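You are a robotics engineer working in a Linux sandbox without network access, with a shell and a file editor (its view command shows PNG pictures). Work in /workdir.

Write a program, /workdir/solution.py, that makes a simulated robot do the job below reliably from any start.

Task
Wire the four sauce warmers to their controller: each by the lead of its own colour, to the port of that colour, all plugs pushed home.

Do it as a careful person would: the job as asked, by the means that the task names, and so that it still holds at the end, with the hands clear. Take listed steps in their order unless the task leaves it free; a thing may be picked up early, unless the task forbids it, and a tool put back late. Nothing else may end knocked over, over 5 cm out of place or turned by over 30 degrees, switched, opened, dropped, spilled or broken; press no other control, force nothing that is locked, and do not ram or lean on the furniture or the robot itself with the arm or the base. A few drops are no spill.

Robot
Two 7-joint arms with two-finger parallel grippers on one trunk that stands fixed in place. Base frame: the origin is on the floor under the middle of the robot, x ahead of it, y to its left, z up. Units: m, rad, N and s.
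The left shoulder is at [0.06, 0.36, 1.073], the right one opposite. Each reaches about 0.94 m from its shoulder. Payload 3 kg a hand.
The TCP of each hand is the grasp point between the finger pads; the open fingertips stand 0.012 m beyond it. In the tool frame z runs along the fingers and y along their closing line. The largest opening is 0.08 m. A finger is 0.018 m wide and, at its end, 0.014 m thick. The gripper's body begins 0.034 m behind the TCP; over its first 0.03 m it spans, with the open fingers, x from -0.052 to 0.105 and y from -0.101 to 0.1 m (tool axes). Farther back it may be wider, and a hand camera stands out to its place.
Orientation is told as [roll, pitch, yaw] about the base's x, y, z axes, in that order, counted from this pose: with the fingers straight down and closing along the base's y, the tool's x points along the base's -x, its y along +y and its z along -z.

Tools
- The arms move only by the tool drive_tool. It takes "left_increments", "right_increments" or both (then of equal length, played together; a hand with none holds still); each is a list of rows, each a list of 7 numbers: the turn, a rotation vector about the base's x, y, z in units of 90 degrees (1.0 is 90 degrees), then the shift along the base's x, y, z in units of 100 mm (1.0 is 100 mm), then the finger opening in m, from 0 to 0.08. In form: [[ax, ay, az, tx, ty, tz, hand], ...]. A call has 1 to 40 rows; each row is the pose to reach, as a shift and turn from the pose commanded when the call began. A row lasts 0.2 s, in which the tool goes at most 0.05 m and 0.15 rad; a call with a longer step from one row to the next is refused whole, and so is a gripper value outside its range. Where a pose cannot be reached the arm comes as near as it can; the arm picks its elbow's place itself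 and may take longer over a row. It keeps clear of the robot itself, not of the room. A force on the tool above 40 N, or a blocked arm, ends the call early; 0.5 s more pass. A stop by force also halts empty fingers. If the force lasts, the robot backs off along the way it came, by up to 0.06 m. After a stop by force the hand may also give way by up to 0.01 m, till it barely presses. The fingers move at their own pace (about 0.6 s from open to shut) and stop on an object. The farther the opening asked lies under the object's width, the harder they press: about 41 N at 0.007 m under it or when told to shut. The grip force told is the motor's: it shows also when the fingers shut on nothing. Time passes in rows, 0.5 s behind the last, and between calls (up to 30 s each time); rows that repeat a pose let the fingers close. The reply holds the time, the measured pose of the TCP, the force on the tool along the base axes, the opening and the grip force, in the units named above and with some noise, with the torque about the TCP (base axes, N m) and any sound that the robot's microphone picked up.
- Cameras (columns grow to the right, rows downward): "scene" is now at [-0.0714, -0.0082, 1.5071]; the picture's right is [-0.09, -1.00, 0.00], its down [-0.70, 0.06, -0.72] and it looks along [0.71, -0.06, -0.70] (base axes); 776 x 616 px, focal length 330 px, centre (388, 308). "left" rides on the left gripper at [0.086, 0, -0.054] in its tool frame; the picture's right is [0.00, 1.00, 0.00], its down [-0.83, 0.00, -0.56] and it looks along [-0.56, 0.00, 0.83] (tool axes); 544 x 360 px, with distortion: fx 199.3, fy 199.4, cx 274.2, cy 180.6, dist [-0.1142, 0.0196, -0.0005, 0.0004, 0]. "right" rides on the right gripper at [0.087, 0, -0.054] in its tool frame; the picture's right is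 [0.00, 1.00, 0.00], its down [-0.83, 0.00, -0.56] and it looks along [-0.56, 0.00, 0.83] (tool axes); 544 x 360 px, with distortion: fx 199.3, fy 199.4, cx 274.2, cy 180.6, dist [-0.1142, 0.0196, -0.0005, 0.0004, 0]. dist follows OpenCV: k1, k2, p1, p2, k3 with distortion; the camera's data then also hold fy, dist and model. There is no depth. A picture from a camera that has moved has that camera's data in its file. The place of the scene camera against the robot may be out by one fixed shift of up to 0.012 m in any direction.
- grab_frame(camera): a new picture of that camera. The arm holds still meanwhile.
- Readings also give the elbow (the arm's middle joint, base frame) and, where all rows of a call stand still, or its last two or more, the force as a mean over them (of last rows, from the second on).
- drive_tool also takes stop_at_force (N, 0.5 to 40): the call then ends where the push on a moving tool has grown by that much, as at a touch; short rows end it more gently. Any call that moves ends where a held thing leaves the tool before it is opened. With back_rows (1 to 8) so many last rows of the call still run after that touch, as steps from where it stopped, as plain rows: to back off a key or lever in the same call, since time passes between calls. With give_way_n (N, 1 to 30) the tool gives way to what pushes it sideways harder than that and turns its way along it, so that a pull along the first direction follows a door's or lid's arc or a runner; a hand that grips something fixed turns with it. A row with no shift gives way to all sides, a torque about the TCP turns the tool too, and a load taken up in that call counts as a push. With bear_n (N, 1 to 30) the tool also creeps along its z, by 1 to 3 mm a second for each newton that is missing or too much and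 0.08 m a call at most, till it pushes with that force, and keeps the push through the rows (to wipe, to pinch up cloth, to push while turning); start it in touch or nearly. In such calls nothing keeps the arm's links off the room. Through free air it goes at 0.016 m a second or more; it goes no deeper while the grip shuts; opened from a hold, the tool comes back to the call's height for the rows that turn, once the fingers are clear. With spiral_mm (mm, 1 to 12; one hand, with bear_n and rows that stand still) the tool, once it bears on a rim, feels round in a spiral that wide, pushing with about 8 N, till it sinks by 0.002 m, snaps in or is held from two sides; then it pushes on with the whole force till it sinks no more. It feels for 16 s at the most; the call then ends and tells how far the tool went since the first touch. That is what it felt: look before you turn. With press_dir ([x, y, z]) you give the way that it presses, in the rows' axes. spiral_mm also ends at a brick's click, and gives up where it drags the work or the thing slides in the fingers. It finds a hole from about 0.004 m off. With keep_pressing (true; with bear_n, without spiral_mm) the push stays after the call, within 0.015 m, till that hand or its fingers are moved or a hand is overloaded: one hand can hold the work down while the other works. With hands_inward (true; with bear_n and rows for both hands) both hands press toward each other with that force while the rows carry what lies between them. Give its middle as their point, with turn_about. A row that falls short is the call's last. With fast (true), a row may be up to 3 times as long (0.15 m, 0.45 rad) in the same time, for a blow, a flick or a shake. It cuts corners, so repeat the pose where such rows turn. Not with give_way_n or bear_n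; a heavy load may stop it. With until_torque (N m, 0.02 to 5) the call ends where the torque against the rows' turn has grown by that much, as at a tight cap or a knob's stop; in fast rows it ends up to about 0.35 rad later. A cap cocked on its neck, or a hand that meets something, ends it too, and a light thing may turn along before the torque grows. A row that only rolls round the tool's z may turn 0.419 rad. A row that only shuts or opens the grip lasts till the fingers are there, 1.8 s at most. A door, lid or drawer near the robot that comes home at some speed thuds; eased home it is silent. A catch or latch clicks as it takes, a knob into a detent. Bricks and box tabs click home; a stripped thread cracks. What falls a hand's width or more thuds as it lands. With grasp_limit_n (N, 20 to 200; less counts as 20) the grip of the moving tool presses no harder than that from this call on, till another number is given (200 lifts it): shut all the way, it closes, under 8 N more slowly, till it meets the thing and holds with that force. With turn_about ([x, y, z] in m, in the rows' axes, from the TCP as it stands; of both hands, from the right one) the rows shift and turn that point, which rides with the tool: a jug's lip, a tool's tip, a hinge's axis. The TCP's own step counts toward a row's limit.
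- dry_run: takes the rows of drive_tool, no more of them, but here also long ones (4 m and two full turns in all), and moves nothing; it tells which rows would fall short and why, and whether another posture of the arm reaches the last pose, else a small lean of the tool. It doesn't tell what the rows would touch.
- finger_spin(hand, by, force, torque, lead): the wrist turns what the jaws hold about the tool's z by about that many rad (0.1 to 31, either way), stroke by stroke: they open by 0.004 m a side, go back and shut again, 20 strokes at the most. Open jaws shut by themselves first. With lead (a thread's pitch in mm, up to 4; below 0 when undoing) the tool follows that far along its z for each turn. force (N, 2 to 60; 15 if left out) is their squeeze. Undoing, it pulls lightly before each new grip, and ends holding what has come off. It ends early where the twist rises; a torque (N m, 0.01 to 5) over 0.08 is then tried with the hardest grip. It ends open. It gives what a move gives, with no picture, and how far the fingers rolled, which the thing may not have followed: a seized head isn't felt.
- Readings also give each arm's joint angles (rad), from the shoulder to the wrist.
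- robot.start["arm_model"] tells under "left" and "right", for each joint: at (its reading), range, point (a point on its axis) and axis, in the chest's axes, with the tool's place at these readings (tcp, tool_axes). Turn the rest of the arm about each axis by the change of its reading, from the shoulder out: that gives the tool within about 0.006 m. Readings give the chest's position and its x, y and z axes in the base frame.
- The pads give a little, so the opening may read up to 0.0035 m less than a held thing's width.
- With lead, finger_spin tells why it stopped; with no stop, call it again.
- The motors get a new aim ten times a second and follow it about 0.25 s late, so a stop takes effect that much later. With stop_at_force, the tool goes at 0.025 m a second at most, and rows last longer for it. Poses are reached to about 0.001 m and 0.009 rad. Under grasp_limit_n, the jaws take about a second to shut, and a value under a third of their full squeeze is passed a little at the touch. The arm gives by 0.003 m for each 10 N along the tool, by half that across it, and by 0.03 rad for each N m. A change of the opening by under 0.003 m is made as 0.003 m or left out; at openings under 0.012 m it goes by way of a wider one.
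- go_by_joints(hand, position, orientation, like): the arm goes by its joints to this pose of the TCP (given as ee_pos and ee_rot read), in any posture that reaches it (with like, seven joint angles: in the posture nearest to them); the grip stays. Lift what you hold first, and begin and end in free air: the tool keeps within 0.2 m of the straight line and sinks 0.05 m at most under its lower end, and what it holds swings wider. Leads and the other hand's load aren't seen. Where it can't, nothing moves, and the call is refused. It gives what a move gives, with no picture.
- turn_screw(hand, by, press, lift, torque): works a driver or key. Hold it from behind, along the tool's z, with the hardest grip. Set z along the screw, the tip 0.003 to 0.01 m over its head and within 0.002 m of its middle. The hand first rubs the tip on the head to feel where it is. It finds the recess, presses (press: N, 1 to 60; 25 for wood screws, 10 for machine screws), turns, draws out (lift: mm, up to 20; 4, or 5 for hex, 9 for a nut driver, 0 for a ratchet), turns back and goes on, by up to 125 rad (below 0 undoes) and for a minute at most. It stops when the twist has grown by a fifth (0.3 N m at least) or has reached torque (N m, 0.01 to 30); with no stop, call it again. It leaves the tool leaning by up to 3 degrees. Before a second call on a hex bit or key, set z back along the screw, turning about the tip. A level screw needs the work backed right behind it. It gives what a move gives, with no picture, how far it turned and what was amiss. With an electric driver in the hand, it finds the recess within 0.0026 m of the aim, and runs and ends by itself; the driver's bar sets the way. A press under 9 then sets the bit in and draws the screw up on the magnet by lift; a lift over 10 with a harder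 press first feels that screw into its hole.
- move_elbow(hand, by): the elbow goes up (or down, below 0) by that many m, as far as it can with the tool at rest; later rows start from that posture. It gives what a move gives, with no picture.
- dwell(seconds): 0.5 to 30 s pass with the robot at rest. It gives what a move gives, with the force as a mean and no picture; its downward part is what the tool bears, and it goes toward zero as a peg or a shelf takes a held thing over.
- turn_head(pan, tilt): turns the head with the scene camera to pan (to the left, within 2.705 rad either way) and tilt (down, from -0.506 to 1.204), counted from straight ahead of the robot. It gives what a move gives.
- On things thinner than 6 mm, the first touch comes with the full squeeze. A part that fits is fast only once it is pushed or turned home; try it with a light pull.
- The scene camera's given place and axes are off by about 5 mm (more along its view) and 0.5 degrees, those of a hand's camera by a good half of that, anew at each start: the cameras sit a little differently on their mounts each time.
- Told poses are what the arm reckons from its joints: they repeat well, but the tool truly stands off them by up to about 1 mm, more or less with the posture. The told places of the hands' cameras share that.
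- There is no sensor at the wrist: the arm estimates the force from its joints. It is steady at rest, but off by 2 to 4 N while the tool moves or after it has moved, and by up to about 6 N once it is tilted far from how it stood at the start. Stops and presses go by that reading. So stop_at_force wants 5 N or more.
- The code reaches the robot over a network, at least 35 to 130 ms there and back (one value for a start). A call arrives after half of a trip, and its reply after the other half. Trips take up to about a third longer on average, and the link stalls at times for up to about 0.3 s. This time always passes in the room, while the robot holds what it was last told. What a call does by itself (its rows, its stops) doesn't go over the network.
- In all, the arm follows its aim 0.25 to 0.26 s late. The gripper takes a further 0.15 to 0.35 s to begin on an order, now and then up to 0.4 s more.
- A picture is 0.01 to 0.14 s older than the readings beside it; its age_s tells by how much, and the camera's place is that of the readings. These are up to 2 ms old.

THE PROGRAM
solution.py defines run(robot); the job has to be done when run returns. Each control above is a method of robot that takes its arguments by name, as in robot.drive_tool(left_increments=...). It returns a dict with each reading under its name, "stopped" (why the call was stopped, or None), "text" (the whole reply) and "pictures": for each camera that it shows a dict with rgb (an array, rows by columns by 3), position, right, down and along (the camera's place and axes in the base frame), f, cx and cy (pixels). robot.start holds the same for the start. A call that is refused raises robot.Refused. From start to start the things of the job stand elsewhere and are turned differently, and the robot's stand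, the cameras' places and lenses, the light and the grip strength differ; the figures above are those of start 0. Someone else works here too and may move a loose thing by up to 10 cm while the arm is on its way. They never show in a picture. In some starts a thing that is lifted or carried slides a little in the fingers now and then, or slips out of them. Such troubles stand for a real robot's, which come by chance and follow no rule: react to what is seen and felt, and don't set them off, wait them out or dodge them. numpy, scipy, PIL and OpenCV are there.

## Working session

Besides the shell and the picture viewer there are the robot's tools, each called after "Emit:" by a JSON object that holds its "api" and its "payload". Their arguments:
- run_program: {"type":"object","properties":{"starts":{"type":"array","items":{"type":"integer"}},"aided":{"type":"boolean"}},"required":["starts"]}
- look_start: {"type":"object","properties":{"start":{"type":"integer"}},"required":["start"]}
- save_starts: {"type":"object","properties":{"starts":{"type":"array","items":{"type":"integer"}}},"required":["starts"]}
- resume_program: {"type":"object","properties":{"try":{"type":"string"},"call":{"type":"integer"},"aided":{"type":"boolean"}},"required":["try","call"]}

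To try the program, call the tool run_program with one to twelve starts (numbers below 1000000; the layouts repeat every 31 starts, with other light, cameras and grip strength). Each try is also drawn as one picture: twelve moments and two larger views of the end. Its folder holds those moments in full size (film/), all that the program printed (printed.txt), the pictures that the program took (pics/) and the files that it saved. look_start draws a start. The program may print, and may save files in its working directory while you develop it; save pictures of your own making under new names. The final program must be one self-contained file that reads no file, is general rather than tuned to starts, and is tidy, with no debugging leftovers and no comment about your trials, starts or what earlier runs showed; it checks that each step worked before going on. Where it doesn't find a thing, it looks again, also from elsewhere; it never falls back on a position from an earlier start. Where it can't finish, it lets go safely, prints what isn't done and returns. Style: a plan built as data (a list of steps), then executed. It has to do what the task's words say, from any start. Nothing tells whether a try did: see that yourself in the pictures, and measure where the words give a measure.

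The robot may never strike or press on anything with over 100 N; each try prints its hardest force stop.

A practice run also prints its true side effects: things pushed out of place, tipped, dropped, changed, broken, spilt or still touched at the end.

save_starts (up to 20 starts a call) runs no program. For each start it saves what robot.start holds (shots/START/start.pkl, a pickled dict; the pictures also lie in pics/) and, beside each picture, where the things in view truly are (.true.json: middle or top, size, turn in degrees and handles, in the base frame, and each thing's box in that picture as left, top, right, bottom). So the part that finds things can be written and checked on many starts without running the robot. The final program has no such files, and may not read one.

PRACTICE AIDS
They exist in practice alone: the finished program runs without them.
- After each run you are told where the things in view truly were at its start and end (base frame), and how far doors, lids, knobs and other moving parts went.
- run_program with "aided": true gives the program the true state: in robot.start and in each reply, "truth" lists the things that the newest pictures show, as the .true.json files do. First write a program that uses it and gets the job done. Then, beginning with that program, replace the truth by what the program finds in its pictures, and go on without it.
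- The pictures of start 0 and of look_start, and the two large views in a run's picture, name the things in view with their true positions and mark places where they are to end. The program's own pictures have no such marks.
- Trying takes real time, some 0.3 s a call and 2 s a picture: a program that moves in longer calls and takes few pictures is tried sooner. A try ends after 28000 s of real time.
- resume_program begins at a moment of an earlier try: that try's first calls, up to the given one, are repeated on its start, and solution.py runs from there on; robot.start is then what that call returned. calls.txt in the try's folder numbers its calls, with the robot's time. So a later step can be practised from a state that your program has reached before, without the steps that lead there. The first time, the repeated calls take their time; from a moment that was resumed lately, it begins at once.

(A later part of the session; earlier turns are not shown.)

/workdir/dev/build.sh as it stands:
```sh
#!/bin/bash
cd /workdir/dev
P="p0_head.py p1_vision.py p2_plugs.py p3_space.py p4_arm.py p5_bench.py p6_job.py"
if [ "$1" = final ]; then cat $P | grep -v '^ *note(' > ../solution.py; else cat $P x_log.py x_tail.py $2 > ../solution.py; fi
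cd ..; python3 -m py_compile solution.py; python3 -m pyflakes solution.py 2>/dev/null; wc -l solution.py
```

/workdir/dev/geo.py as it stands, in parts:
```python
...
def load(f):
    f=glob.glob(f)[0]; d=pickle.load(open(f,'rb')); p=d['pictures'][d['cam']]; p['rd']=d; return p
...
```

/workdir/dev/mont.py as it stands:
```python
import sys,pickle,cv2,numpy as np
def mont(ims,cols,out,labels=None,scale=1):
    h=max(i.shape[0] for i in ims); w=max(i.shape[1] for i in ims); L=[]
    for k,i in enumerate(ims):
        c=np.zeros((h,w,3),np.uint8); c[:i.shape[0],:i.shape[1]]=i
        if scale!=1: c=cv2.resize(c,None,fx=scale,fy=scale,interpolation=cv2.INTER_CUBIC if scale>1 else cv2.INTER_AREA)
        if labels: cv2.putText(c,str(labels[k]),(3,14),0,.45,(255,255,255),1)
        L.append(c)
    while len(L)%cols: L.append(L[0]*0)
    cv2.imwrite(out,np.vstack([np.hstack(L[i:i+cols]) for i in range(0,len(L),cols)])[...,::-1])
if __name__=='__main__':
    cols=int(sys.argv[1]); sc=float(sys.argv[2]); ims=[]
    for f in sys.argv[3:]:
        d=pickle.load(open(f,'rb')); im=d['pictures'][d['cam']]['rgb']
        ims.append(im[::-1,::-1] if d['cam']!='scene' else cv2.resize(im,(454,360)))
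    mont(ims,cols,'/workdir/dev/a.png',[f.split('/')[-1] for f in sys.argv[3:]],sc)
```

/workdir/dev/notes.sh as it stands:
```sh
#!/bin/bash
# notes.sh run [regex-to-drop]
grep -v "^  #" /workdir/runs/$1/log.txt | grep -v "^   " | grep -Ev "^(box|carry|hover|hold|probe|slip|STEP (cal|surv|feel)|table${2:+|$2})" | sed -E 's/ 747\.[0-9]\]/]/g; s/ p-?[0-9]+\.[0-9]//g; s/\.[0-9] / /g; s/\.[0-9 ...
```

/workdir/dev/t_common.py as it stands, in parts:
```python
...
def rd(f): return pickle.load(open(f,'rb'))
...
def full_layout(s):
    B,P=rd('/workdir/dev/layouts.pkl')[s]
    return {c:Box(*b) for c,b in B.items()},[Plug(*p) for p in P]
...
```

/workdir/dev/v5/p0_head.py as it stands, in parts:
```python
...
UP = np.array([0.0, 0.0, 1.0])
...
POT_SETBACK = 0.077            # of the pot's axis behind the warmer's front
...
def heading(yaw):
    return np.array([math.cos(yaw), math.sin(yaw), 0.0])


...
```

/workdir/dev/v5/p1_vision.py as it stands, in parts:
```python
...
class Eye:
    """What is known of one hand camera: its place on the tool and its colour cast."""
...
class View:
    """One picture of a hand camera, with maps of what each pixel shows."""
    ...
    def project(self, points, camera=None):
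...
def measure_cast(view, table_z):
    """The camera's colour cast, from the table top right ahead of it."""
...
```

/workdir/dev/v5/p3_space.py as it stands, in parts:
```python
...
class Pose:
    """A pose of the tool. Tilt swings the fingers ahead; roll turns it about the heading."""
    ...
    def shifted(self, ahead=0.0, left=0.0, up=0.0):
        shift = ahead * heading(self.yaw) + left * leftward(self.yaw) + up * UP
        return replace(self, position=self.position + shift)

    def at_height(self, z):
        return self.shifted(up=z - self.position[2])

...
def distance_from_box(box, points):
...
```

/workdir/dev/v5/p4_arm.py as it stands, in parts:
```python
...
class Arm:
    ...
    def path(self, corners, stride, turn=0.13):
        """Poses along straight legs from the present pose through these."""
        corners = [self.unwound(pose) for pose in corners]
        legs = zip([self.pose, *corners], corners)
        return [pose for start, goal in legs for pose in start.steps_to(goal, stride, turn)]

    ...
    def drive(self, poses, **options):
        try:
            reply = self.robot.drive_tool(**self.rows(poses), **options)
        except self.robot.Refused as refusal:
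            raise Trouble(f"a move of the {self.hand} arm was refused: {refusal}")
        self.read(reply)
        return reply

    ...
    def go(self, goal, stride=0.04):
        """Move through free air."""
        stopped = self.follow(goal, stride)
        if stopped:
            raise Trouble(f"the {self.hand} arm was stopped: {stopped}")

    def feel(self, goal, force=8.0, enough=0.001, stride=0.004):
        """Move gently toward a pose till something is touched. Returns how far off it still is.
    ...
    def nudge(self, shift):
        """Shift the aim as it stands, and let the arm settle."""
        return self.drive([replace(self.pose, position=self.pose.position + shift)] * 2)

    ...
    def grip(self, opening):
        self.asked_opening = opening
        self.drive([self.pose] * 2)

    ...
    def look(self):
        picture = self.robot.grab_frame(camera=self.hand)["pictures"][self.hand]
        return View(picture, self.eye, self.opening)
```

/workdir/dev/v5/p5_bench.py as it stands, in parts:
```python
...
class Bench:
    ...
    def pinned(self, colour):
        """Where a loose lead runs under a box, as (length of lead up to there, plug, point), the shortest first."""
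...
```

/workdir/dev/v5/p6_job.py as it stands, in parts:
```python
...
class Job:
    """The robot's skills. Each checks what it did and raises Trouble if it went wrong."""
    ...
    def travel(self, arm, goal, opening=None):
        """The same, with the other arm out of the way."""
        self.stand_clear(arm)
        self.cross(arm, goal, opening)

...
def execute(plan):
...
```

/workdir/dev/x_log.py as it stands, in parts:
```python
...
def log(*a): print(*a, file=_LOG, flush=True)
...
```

View /workdir/dev/a.png

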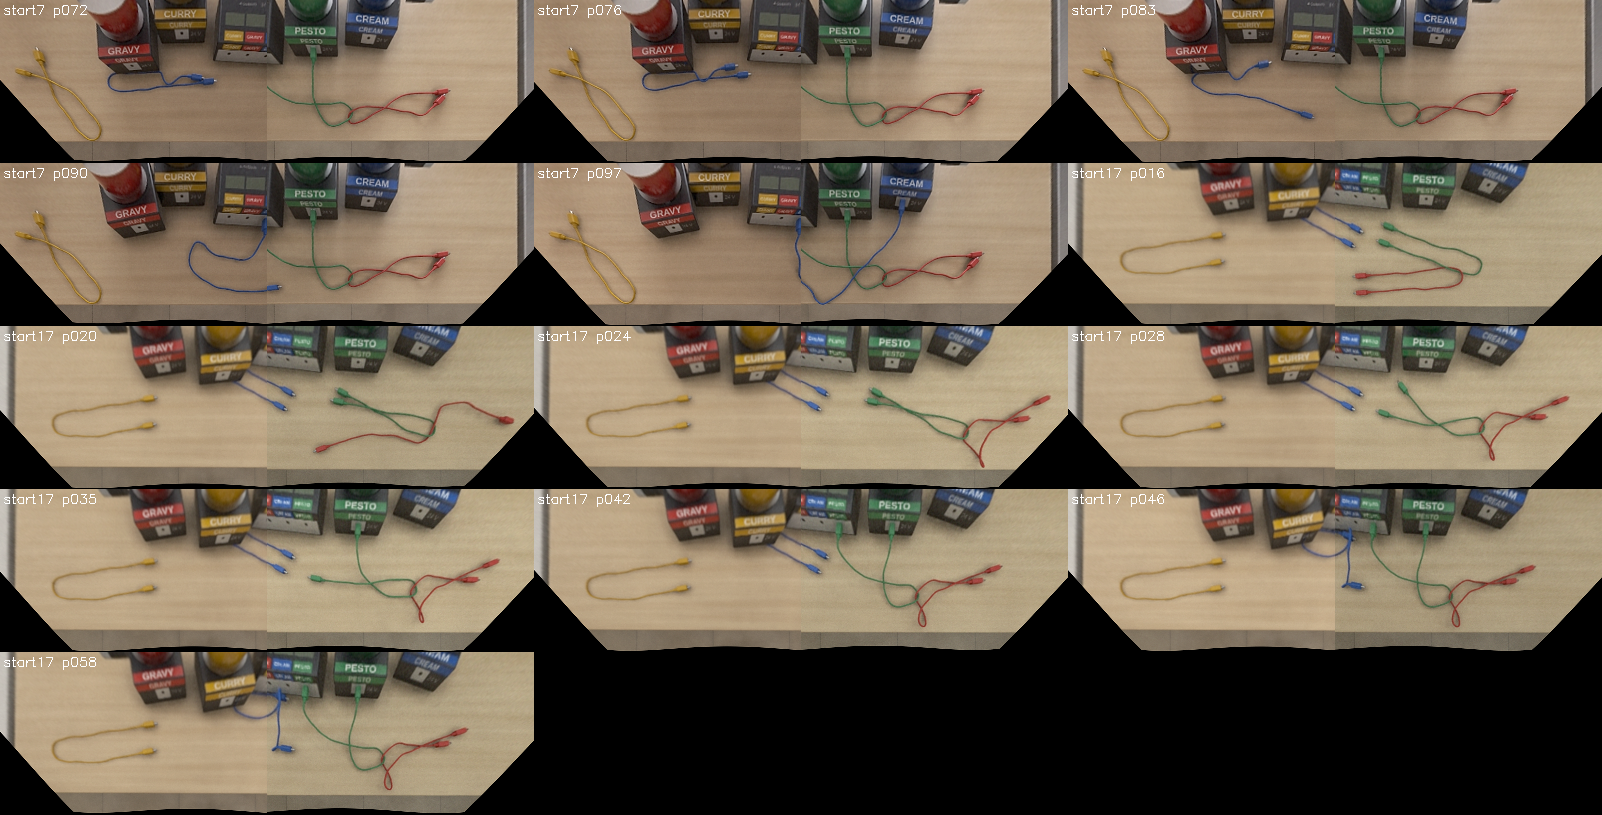

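```bash
cd /workdir/dev; ./notes.sh 033_start22 'straighten|pinned @|STEP free|seat' | sed -n '1,14p;/STEP wire yellow/,+7p'; echo; ./notes.sh 033_start1 'straighten|pinned @|STEP free|set aside' | sed -n '/STEP wire green/,$p' | cut -c1-150; python3 seq.py 033_start22:13:200:9 033_start1:13:200:12
```

```text
STEP set_aside yellow @23 p8
set aside yellow[549. 155 746] y251 yellow[586 134 746] y247 @28 p10
take yellow[587. 135 746] y247 0.1474 left G(a0 u0.00 t0.30 r0.00 c1 e0) @32 p11
put yellow[623. 592 746] y86 0.0000 0.0000 @40 p12
set aside yellow[539 287 746] y254 yellow[543. 555 746] y161 @52 p14
take yellow[539 287 746] y254 0.2014 left G(a0 u0.00 t0.30 r0.00 c1 e0) @56 p15
put yellow[675. 594 746] y86 0.0000 0.0000 @64 p16
set aside yellow[702 441 746] y6 yellow[539 577 746] y167 @76 p18
STEP set_aside red @76 p18
set aside red[644. -7 746] y88 red[600 -6 746] y88 @76 p18
take red[644 -7 746] y88 0.6860 right G(a0 u0.00 t0.30 r-0.23 c1 e0) @80 p19
put red[688. -604 746] y-86 0.0000 0.0000 @88 p20
set aside red[600 -119 746] y100 red[677 -595 746] y302 @99 p22
take red[601 -119 746] y99 0.1939 right G(a0 u0.00 t0.30 r0.00 c1 e0) @103 p23
STEP wire yellow @403 p77
fetch the yellow port yellow[701 436 746] y22 yellow[538 575 746] y166 | way @406 p78
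take yellow[701 436 746] y22 1.0137 left G(a0 u0.22 t0.15 r-0.23 c1 e0) @407 p78
opening 0.0000 @414 p79
TROUBLE the fingers didn't shut on the yellow plug @415 p79
fetch the yellow port yellow[704 432 746] y19 yellow[538 575 746] y164 | way @423 p82
take yellow[704 432 746] y19 2.8712 left G(a0 u0.00 t0.00 r-0.33 c1 e36) @424 p82
put yellow[727. 564 746] y29 0.0000 0.0000 @433 p83

STEP wire green @152 p30
fetch the green warmer green[738 -79 746] y136 green[648 -10 746] y79 | way @160 p33
take green[738 -79 746] y136 1.6676 right G(a0 u0.00 t0.00 r-0.33 c1 e0) @161 p33
put green[701. -105 746] y57 0.0000 0.0000 @168 p34
fetch the green warmer green[700 -105 746] y71 green[651 -11 746] y83 | way @181 p37
take green[700 -105 746] y71 0.8390 right G(a-5 u0.00 t0.30 r0.00 c1 e0) @182 p37
opening 0.0166 @189 p38
TROUBLE the fingers didn't shut on the green plug @190 p38
fetch the green warmer green[702 -103 746] y72 green[652. -9 746] y84 | way @198 p41
take green[702 -103 746] y72 1.7402 right G(a0 u0.00 t0.30 r0.00 c1 e-24) @199 p41
opening 0.0166 @207 p42
TROUBLE the fingers didn't shut on the green plug @208 p42
fetch the green warmer green[702. -104 746] y72 green[651 -10 746] y83 | way @216 p45
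take green[702. -104 746] y72 2.7992 right G(a0 u0.00 t0.30 r0.00 c1 e0) @217 p45
opening 0.0163 @224 p46
TROUBLE the fingers didn't shut on the green plug @225 p46
fetch the green warmer green[702 -105 746] y73 green[651 -11 746] y84 | way @233 p49
take green[702 -105 746] y73 3.7400 right G(a0 u0.00 t0.30 r0.00 c1 e-24) @234 p49
opening 0.0163 @242 p50
TROUBLE the fingers didn't shut on the green plug @243 p50
fetch the green warmer green[702 -105 746] y74 green[651 -11 746] y84 | way @251 p53
take green[702 -105 746] y74 4.6320 right G(a0 u0.00 t0.30 r0.00 c1 e0) @252 p53
tow 1.3095 right P[696. -161. 751.] y280 t0.00 r0.00 7 P[636. -265. 766.] y280 t0.00 r0.00 @253 p53
pinched 0.0022 [696 -160 752] @259 p53
fetch the green warmer green[638 -209 746] y80 green[653 -14 746] y84 | way @272 p56
take green[638 -209 746] y80 0.7229 right G(a-5 u0.00 t0.30 r0.00 c1 e0) @273 p56
opening 0.0157 @280 p57
TROUBLE the fingers didn't shut on the green plug @281 p57
fetch the green warmer green[640 -206 746] y80 green[651 -14 746] y84 | way @289 p60
take green[640 -206 746] y80 1.7400 right G(a0 u0.00 t0.30 r0.00 c1 e-24) @290 p60
put green[649. -210 746] y86 0.0000 0.0003 @299 p61
fetch the green warmer green[648 -209 746] y86 green[652 -36 746] y81 | way @313 p64
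take green[648 -209 746] y86 0.7360 right G(a0 u0.00 t0.30 r0.00 c1 e0) @314 p64
opening 0.0158 @321 p65
TROUBLE the fingers didn't shut on the green plug @322 p65
fetch the green warmer green[647 -208 746] y88 green[653 -36 746] y81 | way @330 p68
take green[647 -208 746] y88 1.7401 right G(a0 u0.00 t0.30 r0.00 c1 e-24) @331 p68
put green[662. -214 746] y86 0.0000 0.0069 @340 p69
fetch the green warmer green[661 -215. 746] y85 green[652 -42 746] y81 | way @354 p72
take green[661 -215. 746] y85 0.6881 right G(a0 u0.00 t0.30 r0.00 c1 e0) @355 p72
seat the green warmer 0.0020 True @391 p78
fetch the green port green[634 -29 746] y43 | way @399 p81
take green[634 -29 746] y43 0.6877 left G(a0 u0.00 t0.30 r0.00 c1 e0) @402 p81
seat the green port 0.0019 True @434 p85
STEP wire blue @439 p87
fetch the blue port blue[641 184 746] y-102 blue[627 167 746] y281 | way blue[627 167 746] y281 @442 p88
take blue[627 167 746] y281 1.2313 left G(a0 u-0.45 t0.30 r0.00 c5 e0) @443 p88
put blue[623. 17 746] y-86 0.0000 0.0000 @450 p89
fetch the blue port blue[738 190 746] y280 blue[626 5 746] y275 | way @463 p92
take blue[738 190 746] y280 @463 p92
rake P[755. 211. 757.] y1 t0.30 r0.00 -0.0177 @463 p92
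TROUBLE there is no room behind the blue plug @463 p92
fetch the blue port blue[737 190 746] y279 blue[625. 5 746] y275 | way @470 p95
take blue[737 190 746] y279 @470 p95
tow 1.8281 left P[646. 303. 751.] y365 t0.00 r0.00 33 P[530. 334. 766.] y365 t0.00 r0.00 @471 p95
TROUBLE the fingers met something beside the lead @476 p95
```

View /workdir/dev/a.png

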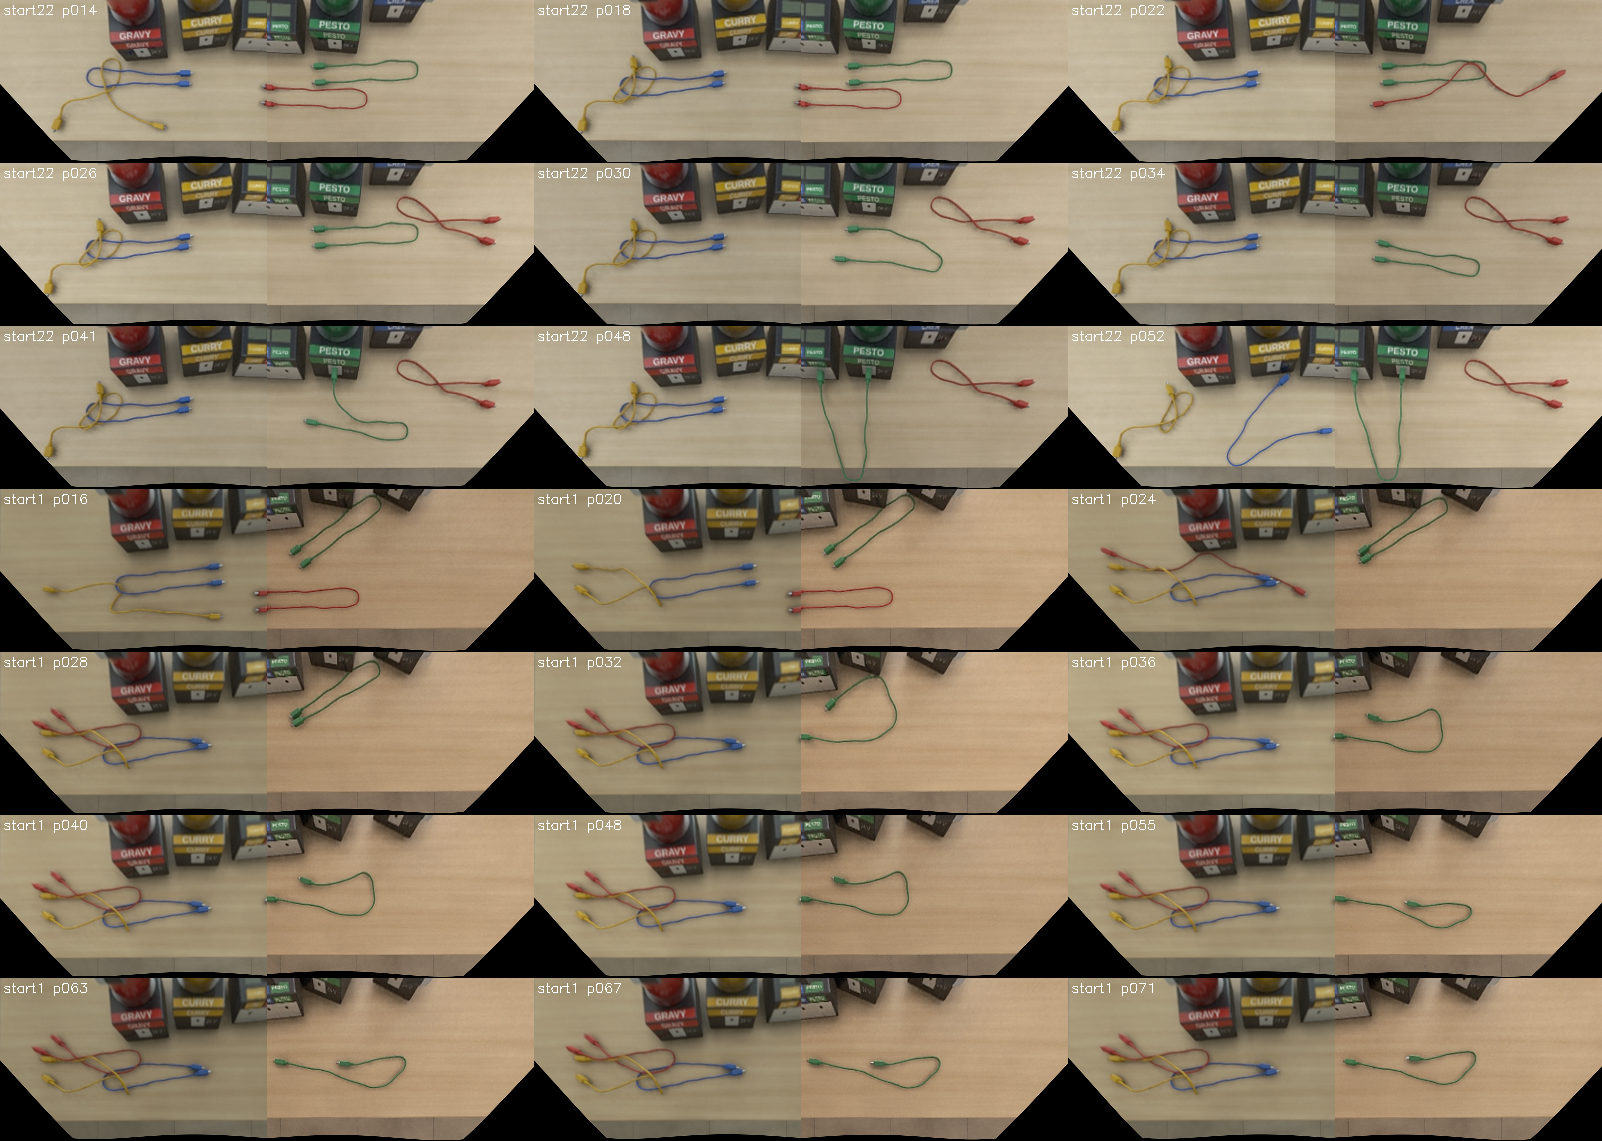

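```bash
cd /workdir/dev; ./notes.sh 033_start22 'straighten|pinned @|STEP free' | sed -n '/STEP wire yellow/,$p' | sed -n '9,30p' | cut -c1-150; ./notes.sh 033_start1 | grep -m3 "set aside red"; python3 seq.py 033_start22:76:200:6 033_start1:84:200:3
```

```text
fetch the yellow port yellow[512 577 746] y228 yellow[727 563 746] y27 | way yellow[727 563 746] y27 @450 p88
take yellow[728 564 746] y27 0.6074 left G(a0 u0.00 t0.30 r0.00 c5 e0) @453 p89
put yellow[584. 189 746] y57 0.0220 0.0000 @460 p90
hanging None @490 p98
TROUBLE found no loose yellow plug @490 p98
hanging None @516 p106
TROUBLE found no loose yellow plug @516 p106
hanging None @540 p114
TROUBLE found no loose yellow plug @540 p114
hanging None @565 p122
TROUBLE found no loose yellow plug @565 p122
hanging None @590 p130
TROUBLE found no loose yellow plug @590 p130
hanging None @615 p138
TROUBLE found no loose yellow plug @615 p138
set aside red[603 11 746] y90 red[557 2 746] y-100 @81 p20
set aside red[608 84 746] y240 red[698 573 746] y67 @105 p24
set aside red[701 533 746] y49 red[674 574 746] y62 @129 p28
```

View /workdir/dev/a.png

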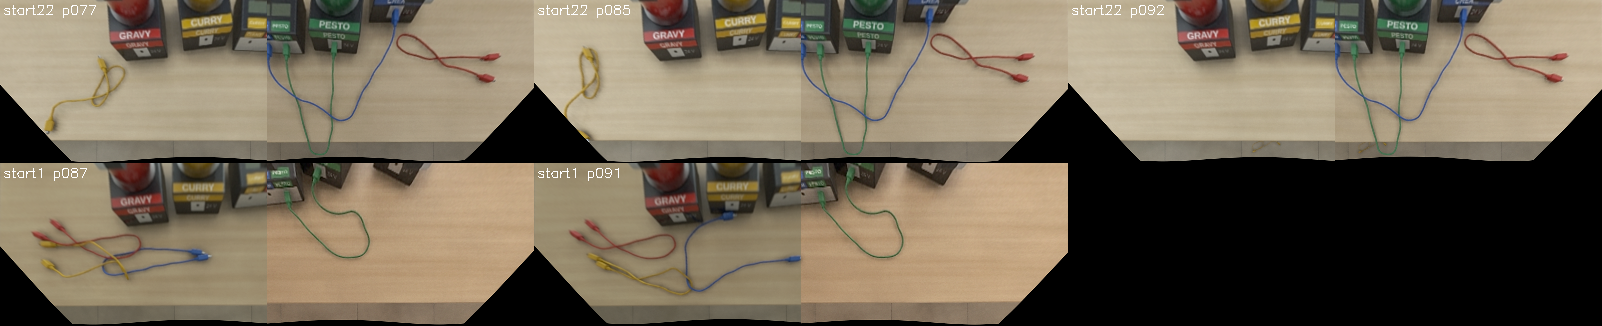

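```bash
cd /workdir/dev
python3 - <<'EOF'
import cv2,numpy as np,glob,pickle
def P(r,n):
    d=pickle.load(open(glob.glob(f'/workdir/runs/{r}/p{n:03d}_*')[0],'rb')); return d['pictures'][d['cam']]['rgb']
a=[P('033_start7',69),P('033_start17',43),P('033_start17',47)]
s=cv2.imread('/workdir/start0/pics/000_scene.png')[...,::-1]
s=cv2.resize(s[170:330,200:540],None,fx=3.2,fy=3.2,interpolation=cv2.INTER_CUBIC)
top=np.hstack([cv2.rotate(x,cv2.ROTATE_180) for x in a]); im=np.zeros((360+s.shape[0],top.shape[1],3),np.uint8); im[:360]=top; im[360:,:s.shape[1]]=s
cv2.imwrite('a.png',(255*(im/255.)**.7).astype(np.uint8)[...,::-1])
EOF
```

```text
(no output)
```

View /workdir/dev/a.png

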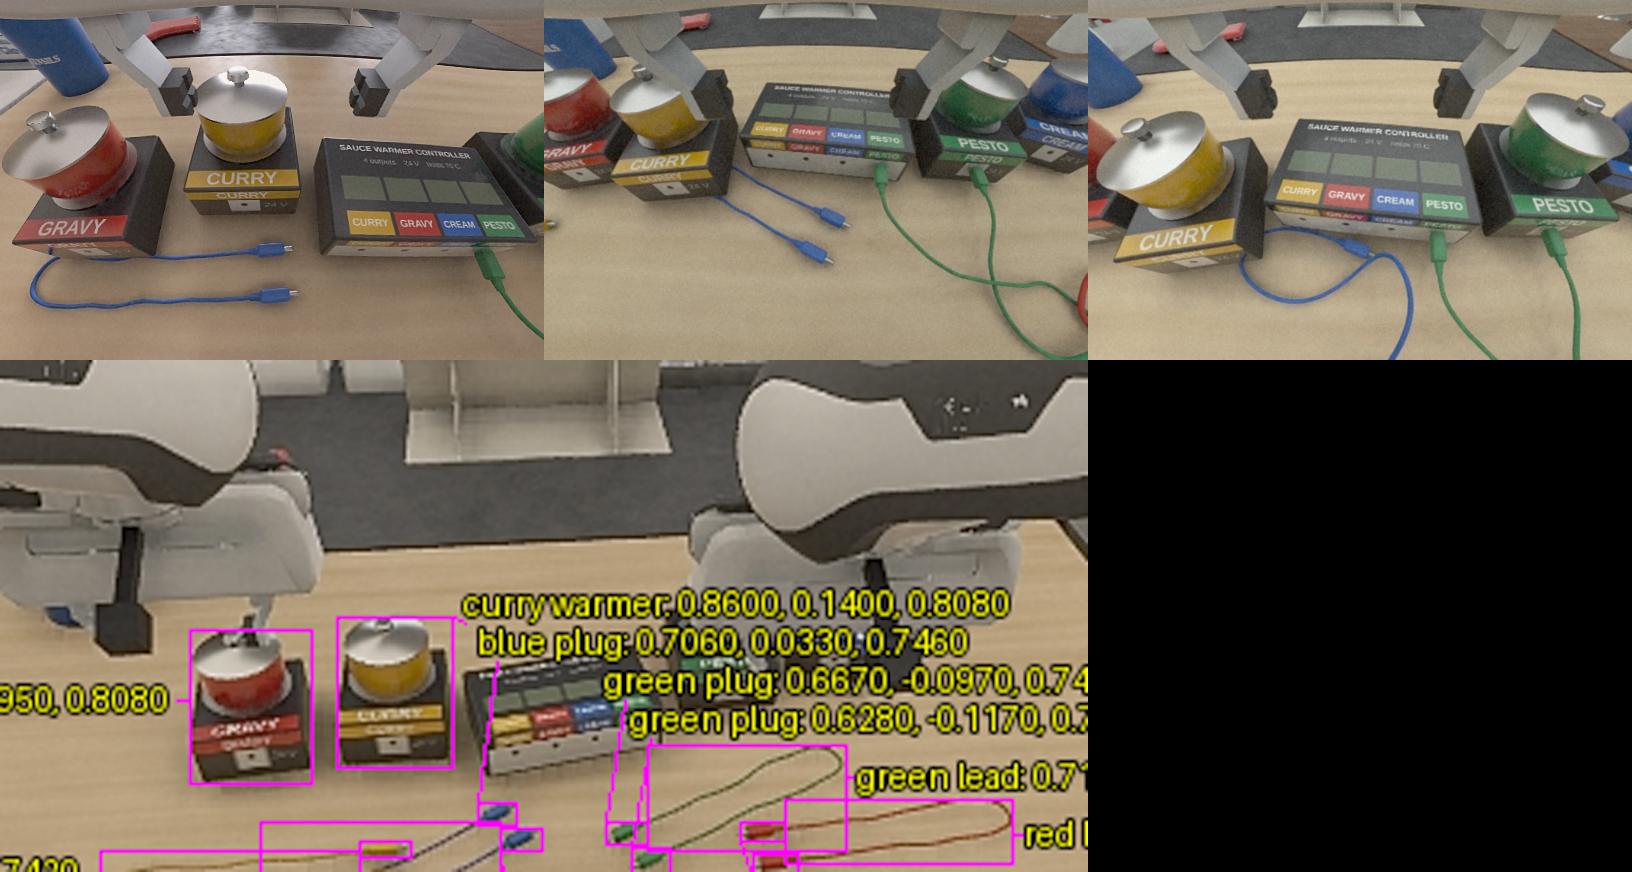

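```bash
cd /workdir/dev; cat > e_tmp.py <<'EOF'

def _run(spy):
    job = Job(spy); b = job.bench
    execute([(job.calibrate,), (job.survey,)])
    log('pinned', b.pinned('blue'))
    arm = job.arms[0]; box = b.boxes['red']
    knob = b.at_height(box.origin + POT_SETBACK * heading(box.yaw), 0.137)
    def tr(tag):
        rep = spy.grab_frame(camera='right'); rep2 = spy.grab_frame(camera='scene')
        log('T', tag, [(t['name'], t['centre'], t['yaw'], t.get('size')) for t in rep['truth'] + rep2['truth'] if 'gravy' in t['name']][:1], 'F', arm.force, arm.opening, arm.pose.position)
    pose = Pose(knob, box.yaw, 0.2)
    job.travel(arm, pose.shifted(up=0.04), 0.0)
    arm.look()
    log('touch', arm.feel(pose.shifted(up=-0.02), 6.0, stride=0.002), arm.pose.position, arm.force)
    arm.go(pose.shifted(up=0.03), 0.01); arm.grip(0.035)
    log('touch2', arm.feel(pose.shifted(up=-0.015), 6.0, stride=0.002), arm.pose.position, arm.force)
    arm.nudge(0.002 * UP); arm.look()
    other = job.arms[1]
    other.go(Pose(np.array([0.55, 0.05, 0.83]), 0.9, 0.9))
    tr('before')
    arm.grip(0.0); tr('gripped')
    if arm.opening > 0.005:
        start = arm.pose
        for up in (0.005, 0.015, 0.03):
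            arm.go(start.shifted(up=up), 0.005); arm.drive([arm.pose] * 3); tr(up)
        arm.feel(start, 10.0, stride=0.002); tr('down')
    arm.grip(0.035); arm.go(arm.pose.shifted(up=0.04), 0.01); tr('end')
EOF
./build.sh dev e_tmp.py
```

```text
2145 solution.py
```

Emit:
{"api": "run_program", "payload": {"starts": [28], "aided": true}}

```text
start 28: the program ran to its end; ended at 60 s after 54 calls; force stops 0; side effects: none; picture: runs/034_start28/film.png
truly, at the start (base frame, m): red lead middle [0.738, -0.188, 0.773]; red plug middle [0.67, -0.068, 0.746], turned -44.0 degrees; red plug middle [0.711, -0.051, 0.746], turned 123.0 degrees; yellow lead middle [0.562, 0.254, 0.74]; yellow plug middle [0.605, 0.109, 0.746], turned -69.0 degrees; yellow plug middle [0.644, 0.127, 0.746], turned -153.0 degrees; green lead middle [0.652, -0.324, 0.742]; green plug middle [0.668, -0.174, 0.746], turned 134.0 degrees; green plug middle [0.711, -0.185, 0.746], turned 79.0 degrees; blue lead middle [0.764, 0.248, 0.742]; blue plug middle [0.699, 0.112, 0.746], turned 36.0 degrees; blue plug middle [0.741, 0.099, 0.746], turned 80.0 degrees; pesto warmer middle [0.825, -0.241, 0.808], turned -97.0 degrees
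truly, at the end (base frame, m): red plug middle [0.67, -0.068, 0.746], turned -44.0 degrees; red plug middle [0.711, -0.051, 0.746], turned 123.0 degrees; yellow lead middle [0.562, 0.254, 0.74]; yellow plug middle [0.605, 0.109, 0.746], turned -69.0 degrees; yellow plug middle [0.644, 0.127, 0.746], turned -153.0 degrees; blue lead middle [0.764, 0.248, 0.742]; blue plug middle [0.699, 0.112, 0.746], turned 53.0 degrees; blue plug middle [0.741, 0.099, 0.746], turned -2.0 degrees; gravy warmer middle [0.855, 0.305, 0.808], turned -79.0 degrees; curry warmer middle [0.899, 0.144, 0.808], turned -79.0 degrees; warmer controller middle [0.838, -0.045, 0.771], turned -85.0 degrees; utensil crock middle [1.15, 0.55, 0.82], turned -90.0 degrees
```

```bash
cd /workdir/dev; grep -E "^(T|touch)" ../runs/034_start28/log.txt | cut -c1-220; ls ../runs/034_start28/*.pkl | tail -18 | xargs -n1 basename | tr '\n' ' '; python3 - <<'EOF'
import cv2,numpy as np,glob,pickle
fs=sorted(glob.glob('/workdir/runs/034_start28/p0*.pkl'))
def P(f):
    d=pickle.load(open(f,'rb')); return cv2.rotate(d['pictures'][d['cam']]['rgb'],cv2.ROTATE_180)
R=[f for f in fs if 'right' in f][-7:]; L=[f for f in fs if 'left' in f][-2:]
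a=[P(f) for f in [L[1],R[0],R[-3] if len(R)>3 else R[-1]]]
cv2.imwrite('a.png',(255*(np.hstack(a)/255.)**.7).astype(np.uint8)[...,::-1])
EOF
```

```text
touch 0.03280215738230004 [0.8546 0.3042 0.8898] [2.8 1.4 0.6]
touch2 0.012804766086634185 [0.854  0.3039 0.8748] [1.5 0.4 2. ]
T before [('gravy warmer', [0.844, 0.303, 0.808], -77.0, [0.115, 0.13, 0.136])] F [ 2.  -0.4  0.4] 0.035 [0.8539 0.3041 0.876 ]
T gripped [('gravy warmer', [0.844, 0.303, 0.809], -77.0, [0.115, 0.13, 0.136])] F [ 0.3  1.8 -0.3] 0.0196 [0.8541 0.3052 0.8767]
T 0.005 [('gravy warmer', [0.844, 0.303, 0.809], -77.0, [0.115, 0.13, 0.136])] F [ 4.7  1.  -8.3] 0.0196 [0.854  0.305  0.8767]
T 0.015 [('gravy warmer', [0.852, 0.304, 0.824], -77.0, [0.115, 0.13, 0.136])] F [  0.9  -0.2 -23. ] 0.0194 [0.8548 0.3046 0.8966]
T 0.03 [('gravy warmer', [0.851, 0.304, 0.834], -77.0, [0.115, 0.13, 0.136])] F [  0.   -1.9 -24.3] 0.0194 [0.8535 0.305  0.9063]
T down [('gravy warmer', [0.851, 0.304, 0.814], -77.0, [0.115, 0.13, 0.136])] F [  3.4  -0.9 -18.6] 0.0194 [0.8544 0.3049 0.8857]
T end [('gravy warmer', [0.855, 0.305, 0.808], -79.0, [0.115, 0.13, 0.136])] F [ 1.3  0.3 -1.2] 0.0354 [0.854  0.3048 0.924 ]
p007__left.pkl p008__right.pkl p009__left.pkl p010__left.pkl p011__right.pkl p012__scene.pkl p013__right.pkl p014__scene.pkl p015__right.pkl p016__scene.pkl p017__right.pkl p018__scene.pkl p019__right.pkl p020__scene.pkl p021__right.pkl p022__scene.pkl p023__right.pkl p024__scene.pkl 
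```

View /workdir/dev/a.png

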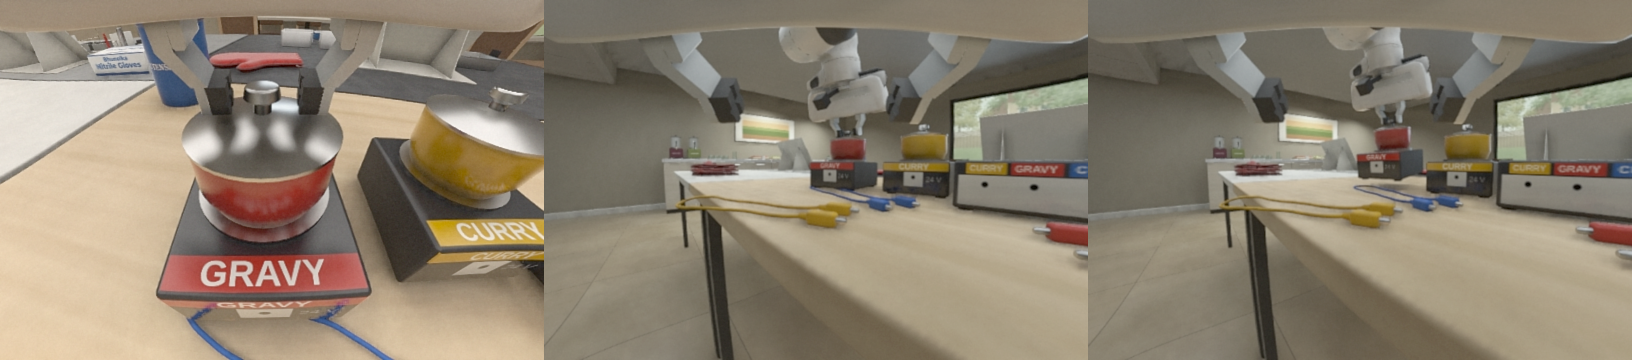

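```bash
cd /workdir/dev; cat t_common.py | sed -n 1,70p; ls ../runs | grep -E "^014" | wc -l; ls ../runs/014_start7 | head -30 | tr '\n' ' '
```

```text
import sys,pickle,glob,time,json; sys.path.insert(0,'/workdir/dev')
for _f in ('p0_head','p1_vision','p2_plugs','p3_space'):
    try: exec(compile(open(f'/workdir/dev/{_f}.py').read(),_f,'exec'))
    except FileNotFoundError: pass
from mont import mont
A=np.array
np.set_printoptions(precision=1,suppress=True,linewidth=200)
STARTS=[0,1,3,5,7,10,13,17,20,23,28,29]
def rd(f): return pickle.load(open(f,'rb'))
def mkview(d,eyes): return View(d['pictures'][d['cam']],eyes[d['cam']],d[d['cam']+'_opening'])
def session(s):
    st=rd(f'/workdir/shots/{s}/start.pkl'); eyes={h:Eye(st,h) for h in HANDS}
    D={f.split('/')[-1][:-4]:rd(f) for f in sorted(glob.glob(f'/workdir/runs/009_start{s}/p0*.pkl'))}
    for h in HANDS:
        ov=[d for k,d in D.items() if 'over' in k and d['cam']==h][0]
        eyes[h].cast=measure_cast(mkview(ov,eyes),.74)
        m=calibrate_mount([mkview(d,eyes) for k,d in D.items() if '_cal_' in k and d['cam']==h][:2])
        if m is None: print('cal failed',s,h)
        else: eyes[h].mount=m
    T={}
    for d in list(D.values())[::-1]:
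        for t in d['truth']: T[t['name'] if 'plug' not in t['name'] else (t['name'],round(t['centre'][0]*50),round(t['centre'][1]*50))]=t
    return eyes,D,T
NAMES={'red':'gravy warmer','yellow':'curry warmer','green':'pesto warmer','blue':'cream warmer','controller':'warmer controller'}
def truebox(t):
    a=math.radians(t['yaw']+90); c=A(t['centre'])-heading(a)*t['size'][1]/2; c[2]=.7742; return c,a

def layout(s):
    T={}
    for f in glob.glob(f'/workdir/shots/{s}/pics/*.true.json'):
        j=json.load(open(f)); j=j if isinstance(j,list) else j.get('things',j)
        for t in j: T[(t['name'],tuple(t['centre']))]=t
    T=list(T.values()); boxes={}; plugs=[]
    for c,n in NAMES.items():
        for t in T:
            if t['name']==n: boxes[c]=Box((c,) if c!='controller' else ('yellow','red','blue','green'),*truebox(t))
    for c in COLOURS:
        P=[A(t['centre']) for t in T if t['name']==c+' plug']; L=[A(t['centre']) for t in T if t['name']==c+' lead']
        if len(P)==2:
            d=P[0]-P[1]; n=A([d[1],-d[0],0]); n*=np.sign(n@(P[0]-L[0]))
            plugs+=[Plug(c,p,math.atan2(n[1],n[0])) for p in sorted(P,key=lambda p:p[0])]
    return boxes,plugs
def eyes_of(f):
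    import os
    E={}
    for h,(a,b,c) in rd((f if os.path.isdir(f) else os.path.dirname(f))+'/eyes.pkl').items():
        e=Eye.__new__(Eye); e.told_mount,e.mount,e.cast=a,b,c; E[h]=e
    return E
def full_layout(s):
    B,P=rd('/workdir/dev/layouts.pkl')[s]
    return {c:Box(*b) for c,b in B.items()},[Plug(*p) for p in P]
BGR={'red':(220,40,40),'yellow':(220,170,0),'green':(30,150,60),'blue':(40,80,230),'controller':(60,60,60)}
def draw_layout(boxes,plugs,sc=330,cable=True):
    im=np.full((int(.58*sc),int(1.12*sc),3),235,np.uint8)
    px=lambda p:np.round(np.stack([(.56-A(p)[...,1])*sc,(1.04-A(p)[...,0])*sc],-1)*16).astype(np.int32)
    for c,b in boxes.items():
        d,w=WARMER_SIZE if b.is_warmer else CONTROLLER_SIZE
        cv2.fillPoly(im,[px(carry(b.place,[[0,-w/2,0],[0,w/2,0],[d,w/2,0],[d,-w/2,0]]))],tuple(int(.5*k+110) for k in BGR[c]),cv2.LINE_AA,4)
    for p in plugs:
        cv2.fillPoly(im,[px(carry(p.place,[[-.0135,-.0065,0],[-.0135,.0065,0],[.0135,.0065,0],[.0235,0,0],[.0135,-.0065,0]]))],BGR[p.colour],cv2.LINE_AA,4)
        if cable: cv2.polylines(im,[px(carry(p.place,[[0,0,0],[-.27,0,0]]))],False,BGR[p.colour],1,cv2.LINE_AA,4)
    cv2.rectangle(im,(0,0),(im.shape[1]-1,im.shape[0]-1),(0,0,0))
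    return im
12ls: cannot access '../runs/014_start7': No such file or directory
```

```bash
cd /workdir/dev; cat > t_cross.py <<'EOF'
from t_common import *
import re,os
best={}
for r in sorted(glob.glob('/workdir/runs/0*_start*')):
    n=int(os.path.basename(r)[:3]); s=int(r.split('start')[1])%31
    if n in (9,14,15,16,19,20,21,22,33): best[s]=r
O=[];L=[]
for s,r in sorted(best.items()):
    got={}
    for f in sorted(glob.glob(r+'/p0*.pkl'))[:14]:
        d=rd(f); h=d['cam']
        if h=='scene' or h in got: continue
        pos=d[h+'_ee_pos']
        if pos[2]<.93 or abs(d[h+'_ee_rot'][1])>.1: continue
        got[h]=d
    for h,d in got.items():
        st=rd(glob.glob(f'/workdir/shots/{s}/start.pkl')[0]); e=Eye(st,h); e.mount=e.told_mount
        e.cast=measure_cast(View(d['pictures'][h],e,.08),.74); v=View(d['pictures'][h],e,.08)
        res=.001; X,Y=np.meshgrid(np.arange(.76,.48,-res),np.arange(.55,0,-res)-(.55 if h=='right' else 0),indexing='ij'); P=np.dstack([X,Y,0*X+.744])
        uv=v.project(P).astype(np.float32); R=lambda m: cv2.remap(m,uv[...,0],uv[...,1],cv2.INTER_CUBIC)
        B,_=full_layout(s); free=np.min([distance_from_box(b,P) for b in B.values()],0)>.01
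        a,b=('yellow','blue') if h=='left' else ('red','green')
        M=[cv2.dilate(((R(v.maps[c+' lead'])>.6)&free).astype(np.uint8),np.ones((5,5))) for c in (a,b)]
        both=cv2.dilate(M[0]&M[1],np.ones((15,15))); n,lab,stt,cen=cv2.connectedComponentsWithStats(both)
        if n>1:
            c=cen[1:].mean(0); 
            Xc,Yc=np.meshgrid(X[int(c[1]),0]+np.arange(.045,-.045,-.0005),Y[0,int(c[0])]+np.arange(.08,-.08,-.0005),indexing='ij')
            uv=v.project(np.dstack([Xc,Yc,0*Xc+.745])).astype(np.float32); im=cv2.remap(v.picture['rgb'],uv[...,0],uv[...,1],cv2.INTER_LANCZOS4)
            hsv=cv2.cvtColor(im,cv2.COLOR_RGB2HSV).astype(np.float32); hsv[...,1]*=1.5; hsv[...,2]*=190/np.median(hsv[...,2])
            O.append(cv2.cvtColor(np.clip(hsv,0,255).astype(np.uint8),cv2.COLOR_HSV2RGB)); L.append(f'{s}{h[0]}')
print(sorted(best),len(O)); mont(O,5,'/workdir/dev/a.png',L)
EOF
python3 t_cross.py
```

```text
[0, 1, 2, 3, 4, 5, 7, 8, 9, 10, 11, 12, 13, 14, 16, 17, 18, 19, 20, 21, 22, 23, 24, 26, 28, 29, 30] 27
```

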